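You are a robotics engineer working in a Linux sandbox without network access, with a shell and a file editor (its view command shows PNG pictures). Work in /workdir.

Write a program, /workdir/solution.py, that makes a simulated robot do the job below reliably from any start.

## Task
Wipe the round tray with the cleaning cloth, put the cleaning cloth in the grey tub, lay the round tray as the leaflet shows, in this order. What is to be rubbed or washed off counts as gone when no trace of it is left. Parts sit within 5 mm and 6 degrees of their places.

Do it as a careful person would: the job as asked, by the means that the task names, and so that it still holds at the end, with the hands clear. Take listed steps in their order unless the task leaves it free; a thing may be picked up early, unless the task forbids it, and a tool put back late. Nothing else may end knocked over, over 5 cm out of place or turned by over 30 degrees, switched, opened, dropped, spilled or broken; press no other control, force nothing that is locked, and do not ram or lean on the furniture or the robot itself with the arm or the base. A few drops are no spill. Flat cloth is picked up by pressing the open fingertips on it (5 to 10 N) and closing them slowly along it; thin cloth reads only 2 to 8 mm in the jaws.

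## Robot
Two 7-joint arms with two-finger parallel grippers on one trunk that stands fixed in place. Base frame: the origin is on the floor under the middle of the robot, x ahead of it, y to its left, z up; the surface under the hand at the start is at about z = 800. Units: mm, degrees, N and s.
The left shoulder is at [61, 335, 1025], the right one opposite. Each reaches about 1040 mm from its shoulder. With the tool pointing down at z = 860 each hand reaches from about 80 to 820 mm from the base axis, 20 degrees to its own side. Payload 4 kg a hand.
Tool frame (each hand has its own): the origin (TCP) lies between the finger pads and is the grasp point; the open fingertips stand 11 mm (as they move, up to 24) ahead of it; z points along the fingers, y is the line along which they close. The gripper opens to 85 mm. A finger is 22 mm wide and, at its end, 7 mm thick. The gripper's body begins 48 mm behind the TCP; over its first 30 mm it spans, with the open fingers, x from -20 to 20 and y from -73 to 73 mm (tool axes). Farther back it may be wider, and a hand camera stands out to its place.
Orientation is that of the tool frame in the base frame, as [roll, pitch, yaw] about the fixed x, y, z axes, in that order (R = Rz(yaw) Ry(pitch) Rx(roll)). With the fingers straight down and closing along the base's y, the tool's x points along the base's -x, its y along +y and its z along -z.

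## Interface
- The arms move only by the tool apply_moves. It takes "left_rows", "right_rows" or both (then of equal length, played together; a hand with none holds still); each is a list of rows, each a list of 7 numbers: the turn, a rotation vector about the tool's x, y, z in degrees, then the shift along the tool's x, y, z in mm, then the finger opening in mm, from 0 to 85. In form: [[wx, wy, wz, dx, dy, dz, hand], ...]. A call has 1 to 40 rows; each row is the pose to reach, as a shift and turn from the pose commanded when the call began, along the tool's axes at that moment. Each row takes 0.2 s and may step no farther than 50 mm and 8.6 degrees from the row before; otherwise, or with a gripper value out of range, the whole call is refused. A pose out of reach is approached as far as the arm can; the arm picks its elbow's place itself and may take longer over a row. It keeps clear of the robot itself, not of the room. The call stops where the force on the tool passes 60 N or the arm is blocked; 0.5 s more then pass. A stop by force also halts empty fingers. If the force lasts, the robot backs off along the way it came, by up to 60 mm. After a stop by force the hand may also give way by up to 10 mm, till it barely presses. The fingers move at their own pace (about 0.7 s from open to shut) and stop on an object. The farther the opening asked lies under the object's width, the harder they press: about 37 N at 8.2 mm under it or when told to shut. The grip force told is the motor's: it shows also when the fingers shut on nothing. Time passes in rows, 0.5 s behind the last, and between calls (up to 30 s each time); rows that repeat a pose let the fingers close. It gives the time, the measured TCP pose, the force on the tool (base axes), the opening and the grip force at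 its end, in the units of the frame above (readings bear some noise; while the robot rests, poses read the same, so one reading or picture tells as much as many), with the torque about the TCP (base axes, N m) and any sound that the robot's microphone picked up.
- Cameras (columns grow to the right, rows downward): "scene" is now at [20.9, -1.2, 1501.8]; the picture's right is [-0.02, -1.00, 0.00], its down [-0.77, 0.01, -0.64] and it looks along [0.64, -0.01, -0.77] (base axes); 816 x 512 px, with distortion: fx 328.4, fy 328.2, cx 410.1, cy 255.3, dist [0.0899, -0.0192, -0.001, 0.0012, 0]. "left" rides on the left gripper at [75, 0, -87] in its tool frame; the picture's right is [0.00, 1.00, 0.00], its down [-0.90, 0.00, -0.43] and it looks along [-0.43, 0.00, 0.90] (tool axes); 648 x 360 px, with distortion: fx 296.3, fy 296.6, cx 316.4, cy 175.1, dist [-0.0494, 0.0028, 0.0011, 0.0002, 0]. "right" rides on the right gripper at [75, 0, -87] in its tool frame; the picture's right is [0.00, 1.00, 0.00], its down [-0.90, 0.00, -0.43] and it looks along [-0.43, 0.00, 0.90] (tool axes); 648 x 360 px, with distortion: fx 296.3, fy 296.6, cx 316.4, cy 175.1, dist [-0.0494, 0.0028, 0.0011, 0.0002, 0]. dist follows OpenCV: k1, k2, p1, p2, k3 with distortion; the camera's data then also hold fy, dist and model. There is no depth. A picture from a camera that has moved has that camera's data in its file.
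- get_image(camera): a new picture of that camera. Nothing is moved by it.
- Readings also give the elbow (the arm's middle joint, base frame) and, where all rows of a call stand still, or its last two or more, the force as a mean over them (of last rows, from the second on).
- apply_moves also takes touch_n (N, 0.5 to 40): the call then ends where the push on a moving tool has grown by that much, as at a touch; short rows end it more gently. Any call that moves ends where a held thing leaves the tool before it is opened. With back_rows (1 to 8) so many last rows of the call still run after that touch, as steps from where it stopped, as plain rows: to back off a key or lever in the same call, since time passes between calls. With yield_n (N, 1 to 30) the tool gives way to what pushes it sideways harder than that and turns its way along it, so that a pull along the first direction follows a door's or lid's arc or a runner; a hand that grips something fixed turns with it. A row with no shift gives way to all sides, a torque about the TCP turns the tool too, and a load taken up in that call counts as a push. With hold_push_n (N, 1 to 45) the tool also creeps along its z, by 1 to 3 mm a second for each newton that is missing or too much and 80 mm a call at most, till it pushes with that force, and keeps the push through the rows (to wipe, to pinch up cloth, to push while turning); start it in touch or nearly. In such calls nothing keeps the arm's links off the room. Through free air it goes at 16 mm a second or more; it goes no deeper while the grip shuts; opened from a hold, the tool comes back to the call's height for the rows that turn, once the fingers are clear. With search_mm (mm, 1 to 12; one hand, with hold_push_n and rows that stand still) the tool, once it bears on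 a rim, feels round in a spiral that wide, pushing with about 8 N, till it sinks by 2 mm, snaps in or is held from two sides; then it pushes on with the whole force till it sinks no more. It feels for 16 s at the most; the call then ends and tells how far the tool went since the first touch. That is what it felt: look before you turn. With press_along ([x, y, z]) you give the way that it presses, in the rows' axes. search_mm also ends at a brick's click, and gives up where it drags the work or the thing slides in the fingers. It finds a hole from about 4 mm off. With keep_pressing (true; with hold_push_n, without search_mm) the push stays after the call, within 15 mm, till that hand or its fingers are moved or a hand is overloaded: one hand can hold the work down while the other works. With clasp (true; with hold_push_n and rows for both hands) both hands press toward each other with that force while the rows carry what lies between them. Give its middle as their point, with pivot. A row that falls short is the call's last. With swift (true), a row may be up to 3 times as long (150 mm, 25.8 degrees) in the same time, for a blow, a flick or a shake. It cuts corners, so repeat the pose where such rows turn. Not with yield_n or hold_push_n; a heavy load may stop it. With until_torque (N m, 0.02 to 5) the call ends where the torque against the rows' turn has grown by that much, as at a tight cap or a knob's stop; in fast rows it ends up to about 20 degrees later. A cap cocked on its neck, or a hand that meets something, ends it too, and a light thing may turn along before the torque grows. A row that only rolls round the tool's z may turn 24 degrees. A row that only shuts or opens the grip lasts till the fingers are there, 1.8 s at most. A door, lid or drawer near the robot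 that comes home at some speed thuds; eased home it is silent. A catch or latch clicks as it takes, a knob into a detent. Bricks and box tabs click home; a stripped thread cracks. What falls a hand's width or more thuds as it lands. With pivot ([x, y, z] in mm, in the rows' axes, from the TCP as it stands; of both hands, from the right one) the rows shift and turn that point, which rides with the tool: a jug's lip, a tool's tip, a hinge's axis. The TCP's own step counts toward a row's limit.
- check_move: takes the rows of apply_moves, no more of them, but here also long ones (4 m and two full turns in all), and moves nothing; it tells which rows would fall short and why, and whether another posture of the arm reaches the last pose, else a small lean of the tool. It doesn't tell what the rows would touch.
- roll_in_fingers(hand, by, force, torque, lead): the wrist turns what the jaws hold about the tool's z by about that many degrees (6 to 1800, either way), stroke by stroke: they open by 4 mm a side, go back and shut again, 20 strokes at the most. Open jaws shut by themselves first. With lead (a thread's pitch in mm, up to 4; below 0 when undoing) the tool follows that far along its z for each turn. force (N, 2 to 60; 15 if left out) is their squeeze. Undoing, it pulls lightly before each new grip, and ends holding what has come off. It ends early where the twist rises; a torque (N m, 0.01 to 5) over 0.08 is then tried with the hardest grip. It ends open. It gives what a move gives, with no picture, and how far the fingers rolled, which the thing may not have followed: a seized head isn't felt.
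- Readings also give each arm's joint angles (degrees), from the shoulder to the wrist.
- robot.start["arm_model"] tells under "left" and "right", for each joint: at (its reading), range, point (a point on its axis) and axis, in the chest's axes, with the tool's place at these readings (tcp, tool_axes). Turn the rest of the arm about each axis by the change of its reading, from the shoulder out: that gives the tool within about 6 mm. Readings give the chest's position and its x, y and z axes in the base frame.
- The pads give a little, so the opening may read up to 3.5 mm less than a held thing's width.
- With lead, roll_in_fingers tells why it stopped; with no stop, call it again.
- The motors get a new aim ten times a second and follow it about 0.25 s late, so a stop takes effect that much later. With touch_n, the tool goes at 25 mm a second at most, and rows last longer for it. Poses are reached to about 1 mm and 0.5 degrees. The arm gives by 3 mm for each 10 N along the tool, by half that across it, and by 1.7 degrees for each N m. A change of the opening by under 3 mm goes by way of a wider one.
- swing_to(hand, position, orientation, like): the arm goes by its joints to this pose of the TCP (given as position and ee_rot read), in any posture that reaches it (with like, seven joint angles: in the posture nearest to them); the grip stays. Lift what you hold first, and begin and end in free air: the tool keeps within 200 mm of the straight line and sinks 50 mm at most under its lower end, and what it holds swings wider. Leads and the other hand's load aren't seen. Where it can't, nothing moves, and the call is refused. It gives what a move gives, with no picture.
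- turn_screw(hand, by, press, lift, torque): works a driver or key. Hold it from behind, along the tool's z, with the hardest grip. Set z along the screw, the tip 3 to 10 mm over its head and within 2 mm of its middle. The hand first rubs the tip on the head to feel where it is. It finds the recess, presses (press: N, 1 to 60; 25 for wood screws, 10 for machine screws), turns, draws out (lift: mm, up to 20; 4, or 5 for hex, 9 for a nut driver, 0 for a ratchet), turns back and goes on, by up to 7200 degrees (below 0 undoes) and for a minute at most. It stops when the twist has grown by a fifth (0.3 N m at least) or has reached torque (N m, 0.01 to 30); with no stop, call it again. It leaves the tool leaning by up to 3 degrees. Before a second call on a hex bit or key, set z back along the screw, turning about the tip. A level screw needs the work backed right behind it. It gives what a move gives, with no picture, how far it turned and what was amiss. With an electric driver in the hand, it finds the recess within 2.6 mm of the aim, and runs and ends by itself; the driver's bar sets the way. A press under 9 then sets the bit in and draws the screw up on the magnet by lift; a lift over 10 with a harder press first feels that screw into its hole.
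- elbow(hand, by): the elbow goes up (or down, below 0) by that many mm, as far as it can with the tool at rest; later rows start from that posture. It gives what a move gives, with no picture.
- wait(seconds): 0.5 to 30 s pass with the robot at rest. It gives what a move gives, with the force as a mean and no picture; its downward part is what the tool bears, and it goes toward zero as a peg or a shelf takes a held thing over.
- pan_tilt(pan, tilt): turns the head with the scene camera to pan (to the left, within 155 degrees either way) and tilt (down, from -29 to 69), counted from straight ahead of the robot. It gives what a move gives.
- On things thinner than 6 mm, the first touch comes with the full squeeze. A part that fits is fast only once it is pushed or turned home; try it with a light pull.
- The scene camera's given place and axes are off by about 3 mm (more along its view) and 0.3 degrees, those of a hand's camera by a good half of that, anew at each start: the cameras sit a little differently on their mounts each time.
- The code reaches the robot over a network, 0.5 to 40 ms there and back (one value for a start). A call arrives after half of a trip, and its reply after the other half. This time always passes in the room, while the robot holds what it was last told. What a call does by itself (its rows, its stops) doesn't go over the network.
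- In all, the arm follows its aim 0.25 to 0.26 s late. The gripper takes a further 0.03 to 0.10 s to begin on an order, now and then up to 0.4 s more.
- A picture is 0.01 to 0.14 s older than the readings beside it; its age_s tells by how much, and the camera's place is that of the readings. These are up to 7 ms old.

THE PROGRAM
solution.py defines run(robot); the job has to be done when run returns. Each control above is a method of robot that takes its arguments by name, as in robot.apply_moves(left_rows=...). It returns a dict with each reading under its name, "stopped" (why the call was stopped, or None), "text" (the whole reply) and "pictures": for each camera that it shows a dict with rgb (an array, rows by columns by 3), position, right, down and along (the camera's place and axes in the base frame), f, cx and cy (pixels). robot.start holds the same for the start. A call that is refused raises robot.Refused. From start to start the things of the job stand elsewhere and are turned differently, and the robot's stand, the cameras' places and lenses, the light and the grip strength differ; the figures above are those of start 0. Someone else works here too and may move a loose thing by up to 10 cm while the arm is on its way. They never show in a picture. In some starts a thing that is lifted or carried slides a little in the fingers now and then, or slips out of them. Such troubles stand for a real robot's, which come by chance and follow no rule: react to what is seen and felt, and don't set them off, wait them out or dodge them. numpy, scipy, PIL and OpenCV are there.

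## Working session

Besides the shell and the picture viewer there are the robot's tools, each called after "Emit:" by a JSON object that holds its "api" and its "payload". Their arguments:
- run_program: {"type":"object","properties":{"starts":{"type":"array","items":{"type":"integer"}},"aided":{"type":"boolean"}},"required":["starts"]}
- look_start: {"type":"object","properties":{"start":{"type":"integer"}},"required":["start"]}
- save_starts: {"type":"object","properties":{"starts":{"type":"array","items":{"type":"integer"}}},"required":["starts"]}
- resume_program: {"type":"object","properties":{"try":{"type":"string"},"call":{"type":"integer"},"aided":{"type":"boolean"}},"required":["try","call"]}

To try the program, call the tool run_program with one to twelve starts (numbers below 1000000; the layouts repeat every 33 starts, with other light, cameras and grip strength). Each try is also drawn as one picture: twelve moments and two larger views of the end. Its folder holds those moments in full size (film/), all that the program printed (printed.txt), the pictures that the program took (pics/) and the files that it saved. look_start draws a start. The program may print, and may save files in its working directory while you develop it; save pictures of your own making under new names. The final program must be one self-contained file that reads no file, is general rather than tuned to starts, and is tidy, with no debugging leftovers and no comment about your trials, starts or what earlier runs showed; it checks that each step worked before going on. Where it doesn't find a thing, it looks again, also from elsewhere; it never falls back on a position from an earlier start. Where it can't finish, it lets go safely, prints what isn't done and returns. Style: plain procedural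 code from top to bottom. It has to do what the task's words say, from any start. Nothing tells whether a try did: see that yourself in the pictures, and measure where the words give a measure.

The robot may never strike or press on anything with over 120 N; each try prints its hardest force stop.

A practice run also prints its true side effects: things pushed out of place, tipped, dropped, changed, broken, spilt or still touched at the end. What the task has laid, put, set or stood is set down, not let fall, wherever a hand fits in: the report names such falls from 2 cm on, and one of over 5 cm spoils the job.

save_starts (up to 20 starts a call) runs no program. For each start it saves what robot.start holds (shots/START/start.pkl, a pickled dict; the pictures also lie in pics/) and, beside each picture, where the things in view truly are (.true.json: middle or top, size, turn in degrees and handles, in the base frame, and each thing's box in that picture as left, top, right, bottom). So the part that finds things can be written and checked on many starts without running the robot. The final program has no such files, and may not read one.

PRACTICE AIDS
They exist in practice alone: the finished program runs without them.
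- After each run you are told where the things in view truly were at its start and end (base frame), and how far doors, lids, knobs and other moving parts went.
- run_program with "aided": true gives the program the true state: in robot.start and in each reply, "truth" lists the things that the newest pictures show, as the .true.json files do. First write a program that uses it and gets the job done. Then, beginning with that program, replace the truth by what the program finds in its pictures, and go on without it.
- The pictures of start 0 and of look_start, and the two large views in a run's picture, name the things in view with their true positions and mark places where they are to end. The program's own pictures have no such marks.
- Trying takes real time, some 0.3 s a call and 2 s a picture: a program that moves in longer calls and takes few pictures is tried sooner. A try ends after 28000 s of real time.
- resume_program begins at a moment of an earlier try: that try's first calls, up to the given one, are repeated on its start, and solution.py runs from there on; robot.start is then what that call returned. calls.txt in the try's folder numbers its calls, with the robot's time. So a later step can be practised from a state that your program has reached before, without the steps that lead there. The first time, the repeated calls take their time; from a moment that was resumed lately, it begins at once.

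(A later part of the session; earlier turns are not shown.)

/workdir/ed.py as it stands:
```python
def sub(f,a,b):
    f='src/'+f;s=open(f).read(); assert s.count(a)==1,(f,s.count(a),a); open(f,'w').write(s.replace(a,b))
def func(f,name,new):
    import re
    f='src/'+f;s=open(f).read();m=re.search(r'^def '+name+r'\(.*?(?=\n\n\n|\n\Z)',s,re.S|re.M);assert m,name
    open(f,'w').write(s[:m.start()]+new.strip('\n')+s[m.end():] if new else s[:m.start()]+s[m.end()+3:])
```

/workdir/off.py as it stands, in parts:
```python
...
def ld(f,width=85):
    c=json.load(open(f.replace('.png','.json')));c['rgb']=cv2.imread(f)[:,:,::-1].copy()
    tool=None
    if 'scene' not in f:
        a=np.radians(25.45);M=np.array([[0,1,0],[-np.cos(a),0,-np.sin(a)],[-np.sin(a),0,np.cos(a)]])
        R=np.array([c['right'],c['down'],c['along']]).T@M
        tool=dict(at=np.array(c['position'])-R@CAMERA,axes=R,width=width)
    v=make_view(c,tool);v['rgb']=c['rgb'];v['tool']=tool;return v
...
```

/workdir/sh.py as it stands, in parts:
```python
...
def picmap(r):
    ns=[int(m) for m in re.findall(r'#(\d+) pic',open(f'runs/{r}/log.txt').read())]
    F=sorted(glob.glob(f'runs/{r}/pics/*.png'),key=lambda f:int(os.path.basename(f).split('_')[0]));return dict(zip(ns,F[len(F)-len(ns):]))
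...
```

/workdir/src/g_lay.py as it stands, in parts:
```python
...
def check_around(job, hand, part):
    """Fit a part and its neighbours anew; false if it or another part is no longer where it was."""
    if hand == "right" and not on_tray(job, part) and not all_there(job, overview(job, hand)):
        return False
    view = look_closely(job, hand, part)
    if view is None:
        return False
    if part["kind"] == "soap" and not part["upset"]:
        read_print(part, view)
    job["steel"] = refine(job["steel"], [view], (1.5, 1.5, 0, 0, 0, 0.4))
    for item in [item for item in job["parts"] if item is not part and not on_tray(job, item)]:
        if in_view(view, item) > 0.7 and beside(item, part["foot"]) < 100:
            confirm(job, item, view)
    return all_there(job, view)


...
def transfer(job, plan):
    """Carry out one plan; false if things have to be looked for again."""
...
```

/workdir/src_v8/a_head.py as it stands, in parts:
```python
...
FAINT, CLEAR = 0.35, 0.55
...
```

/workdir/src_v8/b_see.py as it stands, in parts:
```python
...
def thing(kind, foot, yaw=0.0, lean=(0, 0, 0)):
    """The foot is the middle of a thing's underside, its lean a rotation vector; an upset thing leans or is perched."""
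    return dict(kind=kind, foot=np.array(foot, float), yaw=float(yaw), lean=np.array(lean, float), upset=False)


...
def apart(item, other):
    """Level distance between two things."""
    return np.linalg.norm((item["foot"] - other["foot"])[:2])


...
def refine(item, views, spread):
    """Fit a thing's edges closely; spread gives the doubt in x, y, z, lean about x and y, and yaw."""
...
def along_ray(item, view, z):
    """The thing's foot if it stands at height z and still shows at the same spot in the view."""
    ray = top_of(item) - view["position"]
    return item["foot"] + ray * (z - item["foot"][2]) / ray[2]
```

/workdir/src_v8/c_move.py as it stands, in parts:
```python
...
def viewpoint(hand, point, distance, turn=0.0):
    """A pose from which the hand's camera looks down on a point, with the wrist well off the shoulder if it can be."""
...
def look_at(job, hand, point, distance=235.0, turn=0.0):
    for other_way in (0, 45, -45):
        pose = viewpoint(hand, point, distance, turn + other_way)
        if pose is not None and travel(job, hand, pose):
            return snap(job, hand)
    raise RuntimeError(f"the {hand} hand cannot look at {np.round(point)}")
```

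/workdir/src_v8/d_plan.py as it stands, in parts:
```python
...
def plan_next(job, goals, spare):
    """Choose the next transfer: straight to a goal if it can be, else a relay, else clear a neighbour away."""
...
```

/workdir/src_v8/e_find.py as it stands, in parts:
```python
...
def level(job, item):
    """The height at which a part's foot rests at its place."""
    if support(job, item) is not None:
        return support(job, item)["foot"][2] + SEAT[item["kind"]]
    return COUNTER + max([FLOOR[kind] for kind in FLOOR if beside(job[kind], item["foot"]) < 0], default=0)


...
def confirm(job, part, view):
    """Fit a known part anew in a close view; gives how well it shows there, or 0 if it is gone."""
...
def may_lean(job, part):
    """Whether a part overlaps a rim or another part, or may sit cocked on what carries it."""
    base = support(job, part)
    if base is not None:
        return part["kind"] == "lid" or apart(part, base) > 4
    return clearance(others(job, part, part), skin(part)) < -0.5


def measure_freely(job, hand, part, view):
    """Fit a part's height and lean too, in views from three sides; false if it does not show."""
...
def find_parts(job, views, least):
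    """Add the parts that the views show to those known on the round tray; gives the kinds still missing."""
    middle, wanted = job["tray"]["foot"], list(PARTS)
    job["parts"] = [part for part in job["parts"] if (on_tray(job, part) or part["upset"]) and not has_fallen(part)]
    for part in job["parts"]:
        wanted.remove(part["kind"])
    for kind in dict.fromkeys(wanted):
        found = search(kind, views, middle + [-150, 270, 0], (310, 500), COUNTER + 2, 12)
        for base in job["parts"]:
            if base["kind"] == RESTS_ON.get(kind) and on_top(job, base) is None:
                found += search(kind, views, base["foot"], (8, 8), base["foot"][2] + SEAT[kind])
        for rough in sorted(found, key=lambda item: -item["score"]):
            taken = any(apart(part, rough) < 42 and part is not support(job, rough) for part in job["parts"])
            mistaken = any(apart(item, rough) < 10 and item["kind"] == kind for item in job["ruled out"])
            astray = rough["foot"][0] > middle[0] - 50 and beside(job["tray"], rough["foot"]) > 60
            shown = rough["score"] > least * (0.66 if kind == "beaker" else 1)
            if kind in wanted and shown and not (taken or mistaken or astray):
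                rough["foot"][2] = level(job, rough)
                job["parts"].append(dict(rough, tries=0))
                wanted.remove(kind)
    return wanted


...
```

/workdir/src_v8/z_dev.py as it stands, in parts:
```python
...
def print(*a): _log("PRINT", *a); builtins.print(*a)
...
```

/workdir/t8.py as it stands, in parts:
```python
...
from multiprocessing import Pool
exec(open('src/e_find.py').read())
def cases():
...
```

View /workdir/v/m.png

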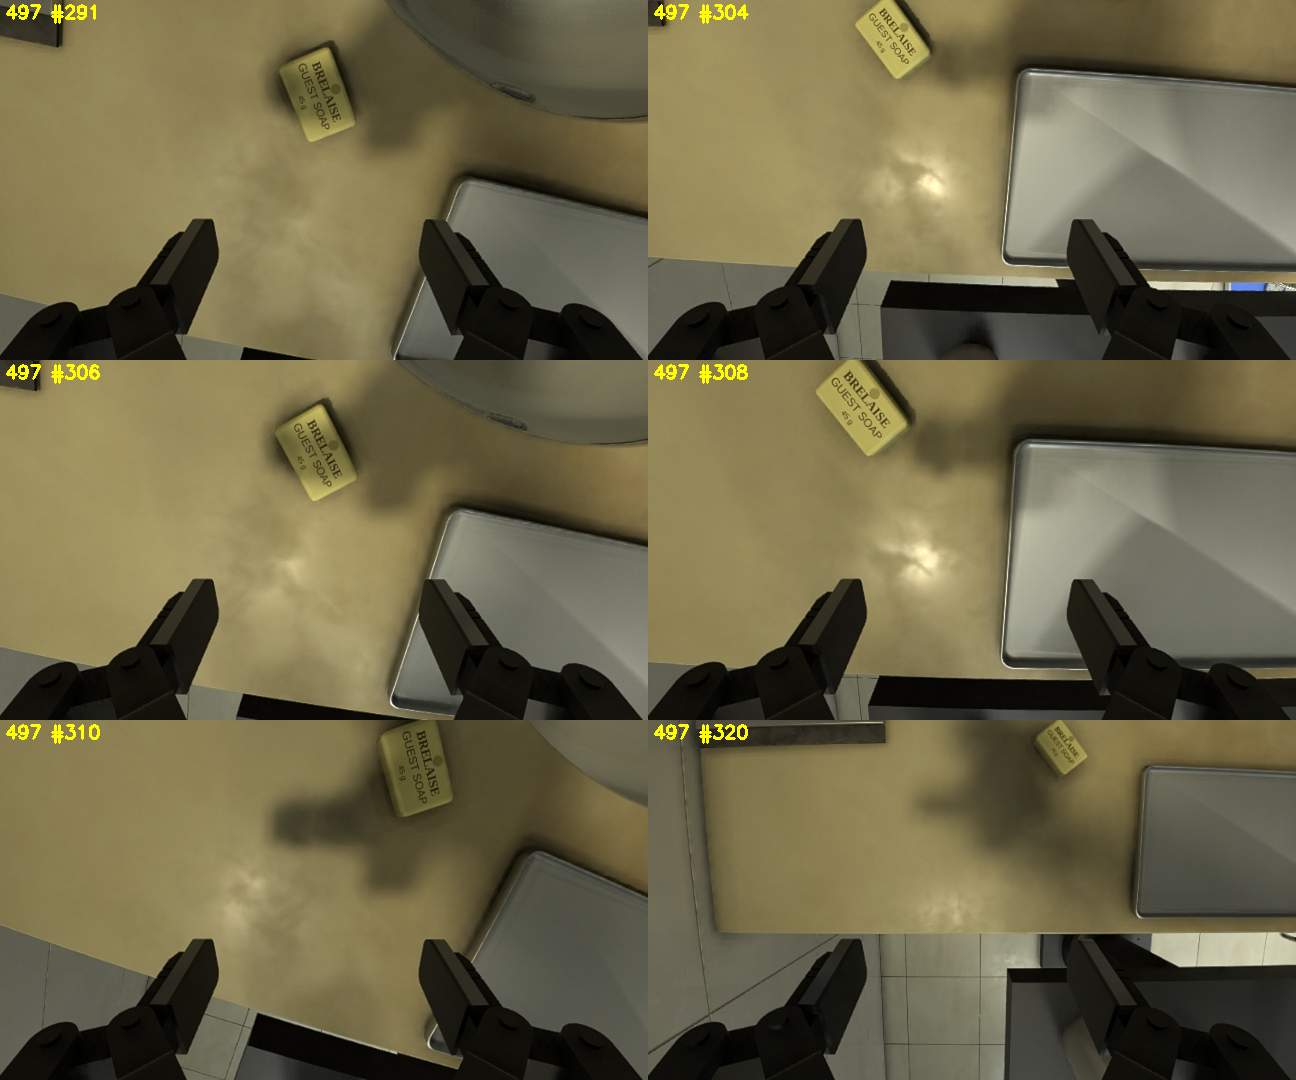

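```bash
cd /workdir; cat > e1.py <<'EOF'
from ed import *
func('src/e_find.py','look_closely','''def rule_out(job, part):
    job["parts"] = [other for other in job["parts"] if other is not part]
    job["ruled out"].append(part)


def look_closely(job, hand, part):
    """Look down on a part and fit it anew; gives the view, or None if the part is gone."""
    view = look_at(job, hand, part["foot"])
    plain = not part["upset"] and confirm(job, part, view) >= CLEAR and not may_lean(job, part)
    if plain or measure_freely(job, hand, part, view):
        return view
    part.update(thing(part["kind"], along_ray(part, view, level(job, part)), part["yaw"]))
    return view if confirm(job, part, view) >= CLEAR else rule_out(job, part)


def make_sure(job, parts):
    """Look closely at parts, to rule out those that were seen by mistake."""
    for part in parts:
        hand = next((hand for hand in ("right", "left") if viewpoint(hand, part["foot"], 235) is not None), None)
        if hand is None:
            rule_out(job, part)
        else:
            look_closely(job, hand, part)
''')
sub('src/e_find.py','''        for rough in sorted(found, key=lambda item: -item["score"]):
            taken =''','''        for rough, mistake in product(found, job["ruled out"]):
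            rough["score"] -= 0.15 * (mistake["kind"] == kind and apart(mistake, rough) < 10)
        for rough in sorted(found, key=lambda item: -item["score"]):
            taken =''')
sub('src/e_find.py','''            mistaken = any(apart(item, rough) < 10 and item["kind"] == kind for item in job["ruled out"])
''','')
sub('src/e_find.py','not (taken or mistaken or astray)','not (taken or astray)')
EOF
cat ed.py; python e1.py; grep -n "def lay_tray" -A25 src/g_lay.py; cat src/z_dev.py; cat build.sh
```

```text
def sub(f,a,b):
    f='src/'+f;s=open(f).read(); assert s.count(a)==1,(f,s.count(a),a); open(f,'w').write(s.replace(a,b))
def func(f,name,new):
    import re
    f='src/'+f;s=open(f).read();m=re.search(r'^def '+name+r'\(.*?(?=\n\n\n|\n\Z)',s,re.S|re.M);assert m,name
    open(f,'w').write(s[:m.start()]+new.strip('\n')+s[m.end():] if new else s[:m.start()]+s[m.end()+3:])
160:def lay_tray(job):
161-    """Lay the parts stage by stage, until a last look shows them all in their places."""
162-    measure_tray(job)
163-    setbacks, job["just surveyed"] = 0, False
164-    for _ in range(45):
165-        goals, spare = what_is_left(job)
166-        if goals:
167-            plan = plan_next(job, goals, spare)
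168-            try:
169-                fine = plan is not None and transfer(job, plan)
170-            except RuntimeError:
171-                fine = False
172-            setbacks += 3 * (plan is None)
173-        else:
174-            fine = inspect_tray(job, look_at_tray(job))
175-            if fine and not what_is_left(job)[0]:
176-                return
177-        if not fine:
178-            setbacks += 1
179-            if setbacks > 14:
180-                break
181-            survey(job)
182-    raise RuntimeError("not in place: " + ", ".join(goal["kind"] for goal in what_is_left(job)[0]))
183-
184-
185-# ---------------------------------------------------------------- the job


# ================= development tail
import builtins, traceback, time as _t
_LOG = open("log.txt", "w")
np.set_printoptions(precision=1, suppress=True, linewidth=200)
_J = {}
def _s(x):
    if isinstance(x, dict) and "kind" in x:
        return f"<{x['kind']} {x['foot']} y{x['yaw']:.1f}" + (f" s{x['score']:.2f}" if 'score' in x else "") + (f" lean{x['lean'][:2]}" if x['lean'].any() else "") + " UPSET" * x["upset"] + ">"
    if isinstance(x, dict) and "take" in x:
        return f"<plan {x['hand']} {_s(x['part'])}->{x['goal']['foot']} w{x['grip'][2]} take{x['take']} put{x['put']} c{x['clear']:.1f} wide{x['wide']}>"
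    if isinstance(x, dict): return "."
    if isinstance(x, float): return f"{x:.2f}"
    if isinstance(x, (list, tuple)): return "[" + " ".join(_s(i) for i in x[:3]) + "]"
    return str(x)
def _log(*a): builtins.print("%6.1f" % _J.get("t", 0), *a, file=_LOG, flush=True)
def print(*a): _log("PRINT", *a); builtins.print(*a)
class _Proxy:
    def __init__(s, r): s.r = r; s.start = r.start; s.Refused = r.Refused; s.n = 0
    def __getattr__(s, name):
        def f(**k):
            if name == "apply_moves" and _J.get("drop"):
                for row in k.get("left_rows", k.get("right_rows"))[-2:]: row[6] = _J["drop"]
                _J["drop"] = None
            r = getattr(s.r, name)(**k); s.n += 1; _J["t"] = r.get("time_s", _J.get("t", 0))
            if name == "get_image": _log(f"  #{s.n} pic", k["camera"]); _J["truth"] = r.get("truth")
            elif name == "apply_moves":
                h = "left" if "left_rows" in k else "right"
                _log(f"  #{s.n} {h[0]} n{len(k[h + '_rows'])}", *[f"{a}={v}" for a, v in k.items() if "rows" not in a and a != "press_along"], np.array(r[h + "_position"]), "w", r[h + "_width"], "f", np.array(r[h + "_ft_force"]), "q", np.array(r[h + "_joint angles"]).round().astype(int), (r["stopped"] or "").replace("the force on the tool changed by as much as was asked", "TOUCH").split("; the comm")[0], *[f"{a}:{v}" for a, v in r.items() if "sound" in a or "heard" in a])
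            else: _log(f"  #{s.n}", name, k.get("hand"), r.get(k.get("hand", "") + "_position"), r.get(k.get("hand", "") + "_joint angles"), r.get("stopped"))
            return r
        return f
_K = {'coaster':'coaster','tooth beaker':'beaker','oblong soap dish':'dish','wrapped soap':'soap','cotton pad jar':'jar','jar lid':'lid','grey tub':'tub','steel service tray':'steel','round tray':'tray'}
def _tr(x):
    T = [t for t in _J.get("truth") or [] if x and _K.get(t["name"]) == x["kind"]]
    if not T: return ""
    t = min(T, key=lambda t: np.linalg.norm(np.array(t["centre"][:2]) - x["foot"][:2]))
    return f"{x['kind']} err {x['foot'] + axes_of(x) @ UP * SHAPE[x['kind']][3] / 2 - t['centre']} tilt {t.get('tilt')}" + ("" if is_round(x["kind"]) else f" dyaw {wrap(x['yaw'] - t['yaw']):.1f}")
def _wrap(name):
    g = globals()[name]
    def f(*a, **k):
        r = g(*a, **k)
        if name == "held_part":
            arm, pl = a[0][a[1]["hand"]], a[1]; tn = arm["pose"][3] - pl["take"][3]
            ex = thing(r["kind"], arm["at"] + about_z(tn) @ (pl["part"]["foot"] - pl["take"][:3]), pl["part"]["yaw"] + tn)
            _J["held"] = r["foot"] - arm["at"]; _J["goal"] = pl["goal"]["foot"]
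            _log("  EXP", _s(ex), _tr(ex), "FIT", _tr(r), "SLID", r["foot"] - ex["foot"], round(askew(r, ex), 1))
        if name in ("find_again", "survey"): _log("  TRUTH", *[f"{_K[t['name']]}{t['centre']}t{t['tilt']}" for t in _J.get("truth") or [] if t["name"] in _K and (t.get("tilt") or name == "find_again" and _K[t["name"]] == a[2]["kind"])])
        if name == "measure_freely": _log("  LEAN", _s(a[2]), _tr(a[2]), r)
        if name == "set_down" and "held" in _J: _log("  SEAT", a[1]["part"]["kind"], a[0][a[1]["hand"]]["at"] + _J.pop("held") - _J["goal"], r)
        if name == "follow" and r: _log("  CONF", _tr(r))
        if name == "measure_tray": _log("  MEAS", _s(a[0]["tray"]), _tr(a[0]["tray"]))
        if name in ("cloth_points", "find_cloth"): _log(name, len(r), r.mean(0) if len(r) else "", "tub", beside(a[0]["tub"], r).max() if len(r) else ""); return r
        if name == "look_closely": _log(name, _s(a[2]), "=>", r is not None); return r
        if name == "confirm" and r: _log("  CONF", _tr(a[1]))
        _log(name, *[_s(x) for x in a if not (isinstance(x, dict) and "robot" in x)], "=>", _s(r))
        if name == "calibrate": _log("  shift", a[0][a[1]]["camera shift"])
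        if name == "survey": _log("  SURVEY", *[_s(p) for p in a[0]["parts"] + [a[0]["steel"], a[0]["tub"]]])
        return r
    globals()[name] = f
for _n in _WRAP.split():
    if _n in globals(): _wrap(_n)
_run = run
def run(robot):
    try: _run(_Proxy(robot))
    except Exception: _log(traceback.format_exc()); builtins.print("CRASH")
#!/bin/bash
cd /workdir; cat src/[a-g]_*.py > solution.py
if [ "$1" = dev ]; then echo '_WRAP="confirm follow look_closely measure_tray inspect_tray survey calibrate find_cloth cloth_points plan_pinch tray_is_clean plan_next pick_up held_part set_down put_back measure_freely find_again all_there transfer"' >> solution.py; cat src/z_dev.py >> solution.py; [ -n "$2" ] && cat $2 >> solution.py; fi
python -c "import ast;ast.parse(open('solution.py').read())" && wc -l solution.pyTraceback (most recent call last):
  File "/workdir/e1.py", line 2, in <module>
    func('src/e_find.py','look_closely','''def rule_out(job, part):
    ~~~~^^^^^^^^^^^^^^^^^^^^^^^^^^^^^^^^^^^^^^^^^^^^^^^^^^^^^^^^^^^
        job["parts"] = [other for other in job["parts"] if other is not part]
        ^^^^^^^^^^^^^^^^^^^^^^^^^^^^^^^^^^^^^^^^^^^^^^^^^^^^^^^^^^^^^^^^^^^^^
    ...<20 lines>...
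                look_closely(job, hand, part)
                ^^^^^^^^^^^^^^^^^^^^^^^^^^^^^
    ''')
    ^^^^
  File "/workdir/ed.py", line 5, in func
    f='src/'+f;s=open(f).read();m=re.search(r'^def '+name+r'\(.*?(?=\n\n\n|\n\Z)',s,re.S|re.M);assert m,name
                 ~~~~^^^
FileNotFoundError: [Errno 2] No such file or directory: 'src/src/e_find.py'
```

```bash
cd /workdir; sed -i "s#'src/e_find.py'#'e_find.py'#" e1.py; cat >> e1.py <<'EOF'
sub('g_lay.py','''            try:
                fine = plan is not None and transfer(job, plan)
            except RuntimeError:
                fine = False
            setbacks += 3 * (plan is None)
''','''            setbacks += 2 * (plan is None)
            try:
                fine = transfer(job, plan) if plan else make_sure(job, spare)
            except RuntimeError:
                fine = False
''')
sub('e_find.py','''    """Look closely at parts, to rule out those that were seen by mistake."""
''','''    """Look closely at parts, to rule out those that were seen by mistake."""
''')
EOF
python e1.py; sed -n '/^def rule_out/,/^def in_line/p' src/e_find.py; sed -n '/^def find_parts/,/^def find_fallen/p' src/e_find.py
```

```text
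def rule_out(job, part):
    job["parts"] = [other for other in job["parts"] if other is not part]
    job["ruled out"].append(part)


def look_closely(job, hand, part):
    """Look down on a part and fit it anew; gives the view, or None if the part is gone."""
    view = look_at(job, hand, part["foot"])
    plain = not part["upset"] and confirm(job, part, view) >= CLEAR and not may_lean(job, part)
    if plain or measure_freely(job, hand, part, view):
        return view
    part.update(thing(part["kind"], along_ray(part, view, level(job, part)), part["yaw"]))
    return view if confirm(job, part, view) >= CLEAR else rule_out(job, part)


def make_sure(job, parts):
    """Look closely at parts, to rule out those that were seen by mistake."""
    for part in parts:
        hand = next((hand for hand in ("right", "left") if viewpoint(hand, part["foot"], 235) is not None), None)
        if hand is None:
            rule_out(job, part)
        else:
            look_closely(job, hand, part)


def in_line(view, item, other):
def find_parts(job, views, least):
    """Add the parts that the views show to those known on the round tray; gives the kinds still missing."""
    middle, wanted = job["tray"]["foot"], list(PARTS)
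    job["parts"] = [part for part in job["parts"] if (on_tray(job, part) or part["upset"]) and not has_fallen(part)]
    for part in job["parts"]:
        wanted.remove(part["kind"])
    for kind in dict.fromkeys(wanted):
        found = search(kind, views, middle + [-150, 270, 0], (310, 500), COUNTER + 2, 12)
        for base in job["parts"]:
            if base["kind"] == RESTS_ON.get(kind) and on_top(job, base) is None:
                found += search(kind, views, base["foot"], (8, 8), base["foot"][2] + SEAT[kind])
        for rough, mistake in product(found, job["ruled out"]):
            rough["score"] -= 0.15 * (mistake["kind"] == kind and apart(mistake, rough) < 10)
        for rough in sorted(found, key=lambda item: -item["score"]):
            taken = any(apart(part, rough) < 42 and part is not support(job, rough) for part in job["parts"])
            astray = rough["foot"][0] > middle[0] - 50 and beside(job["tray"], rough["foot"]) > 60
            shown = rough["score"] > least * (0.66 if kind == "beaker" else 1)
            if kind in wanted and shown and not (taken or astray):
                rough["foot"][2] = level(job, rough)
                job["parts"].append(dict(rough, tries=0))
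                wanted.remove(kind)
    return wanted


def find_fallen(job, views, least):
```

```bash
cd /workdir; cat > e1.py <<'EOF'
from ed import *
sub('e_find.py','''    return view if confirm(job, part, view) >= CLEAR else rule_out(job, part)
''','''    if confirm(job, part, view) >= CLEAR:
        return view
    rule_out(job, part)
    return None
''')
sub('g_lay.py','''            plan = plan_next(job, goals, spare)
            setbacks += 2 * (plan is None)
            try:
                fine = transfer(job, plan) if plan else make_sure(job, spare)
''','''            plan = plan_next(job, goals, spare)
            try:
                fine = plan is not None and transfer(job, plan)
                if plan is None:
                    setbacks += 2
                    make_sure(job, spare)
''')
EOF
python e1.py; cat > t30.py <<'EOF'
from off import *
from sh import picmap
exec(''.join(open('src/'+f).read() for f in ('c_move.py','d_plan.py','e_find.py')))
M=picmap('024_start497')
job=dict(parts=[],tray=thing('tray',[693,-145,800]),steel=thing('steel',[370,100,800],90),tub=thing('tub',[400,-300,800]))
part=thing('soap',[505.1,418.4,802],-142.7,[0.1,-12,0]);part['upset']=True
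v=ld(M[306])
part.update(thing(part["kind"], along_ray(part, v, level(job, part)), part["yaw"]))
print(confirm(job,part,v),part)
for n in (306,308,310):
    print(n,refine(part,[ld(M[n])],(1,1,1,0,0,1)))
EOF
python t30.py; ./build.sh dev
```

```text
0.9087011814117432 {'kind': 'soap', 'foot': array([504. , 418.2, 800. ]), 'yaw': -141.79053801158236, 'lean': array([0., 0., 0.]), 'upset': False}
306 {'kind': 'soap', 'foot': array([504.1, 418.1, 801. ]), 'yaw': -141.7322568267949, 'lean': array([-0., -0.,  0.]), 'upset': False, 'score': 0.4375403821468353}
308 {'kind': 'soap', 'foot': array([502.9, 418.6, 798.8]), 'yaw': -141.24012087997906, 'lean': array([-0., -0.,  0.]), 'upset': False, 'score': 0.45746278762817383}
310 {'kind': 'soap', 'foot': array([502.9, 418. , 800.2]), 'yaw': -141.7113462173244, 'lean': array([0., 0., 0.]), 'upset': False, 'score': 0.4213576912879944}
1469 solution.py
```

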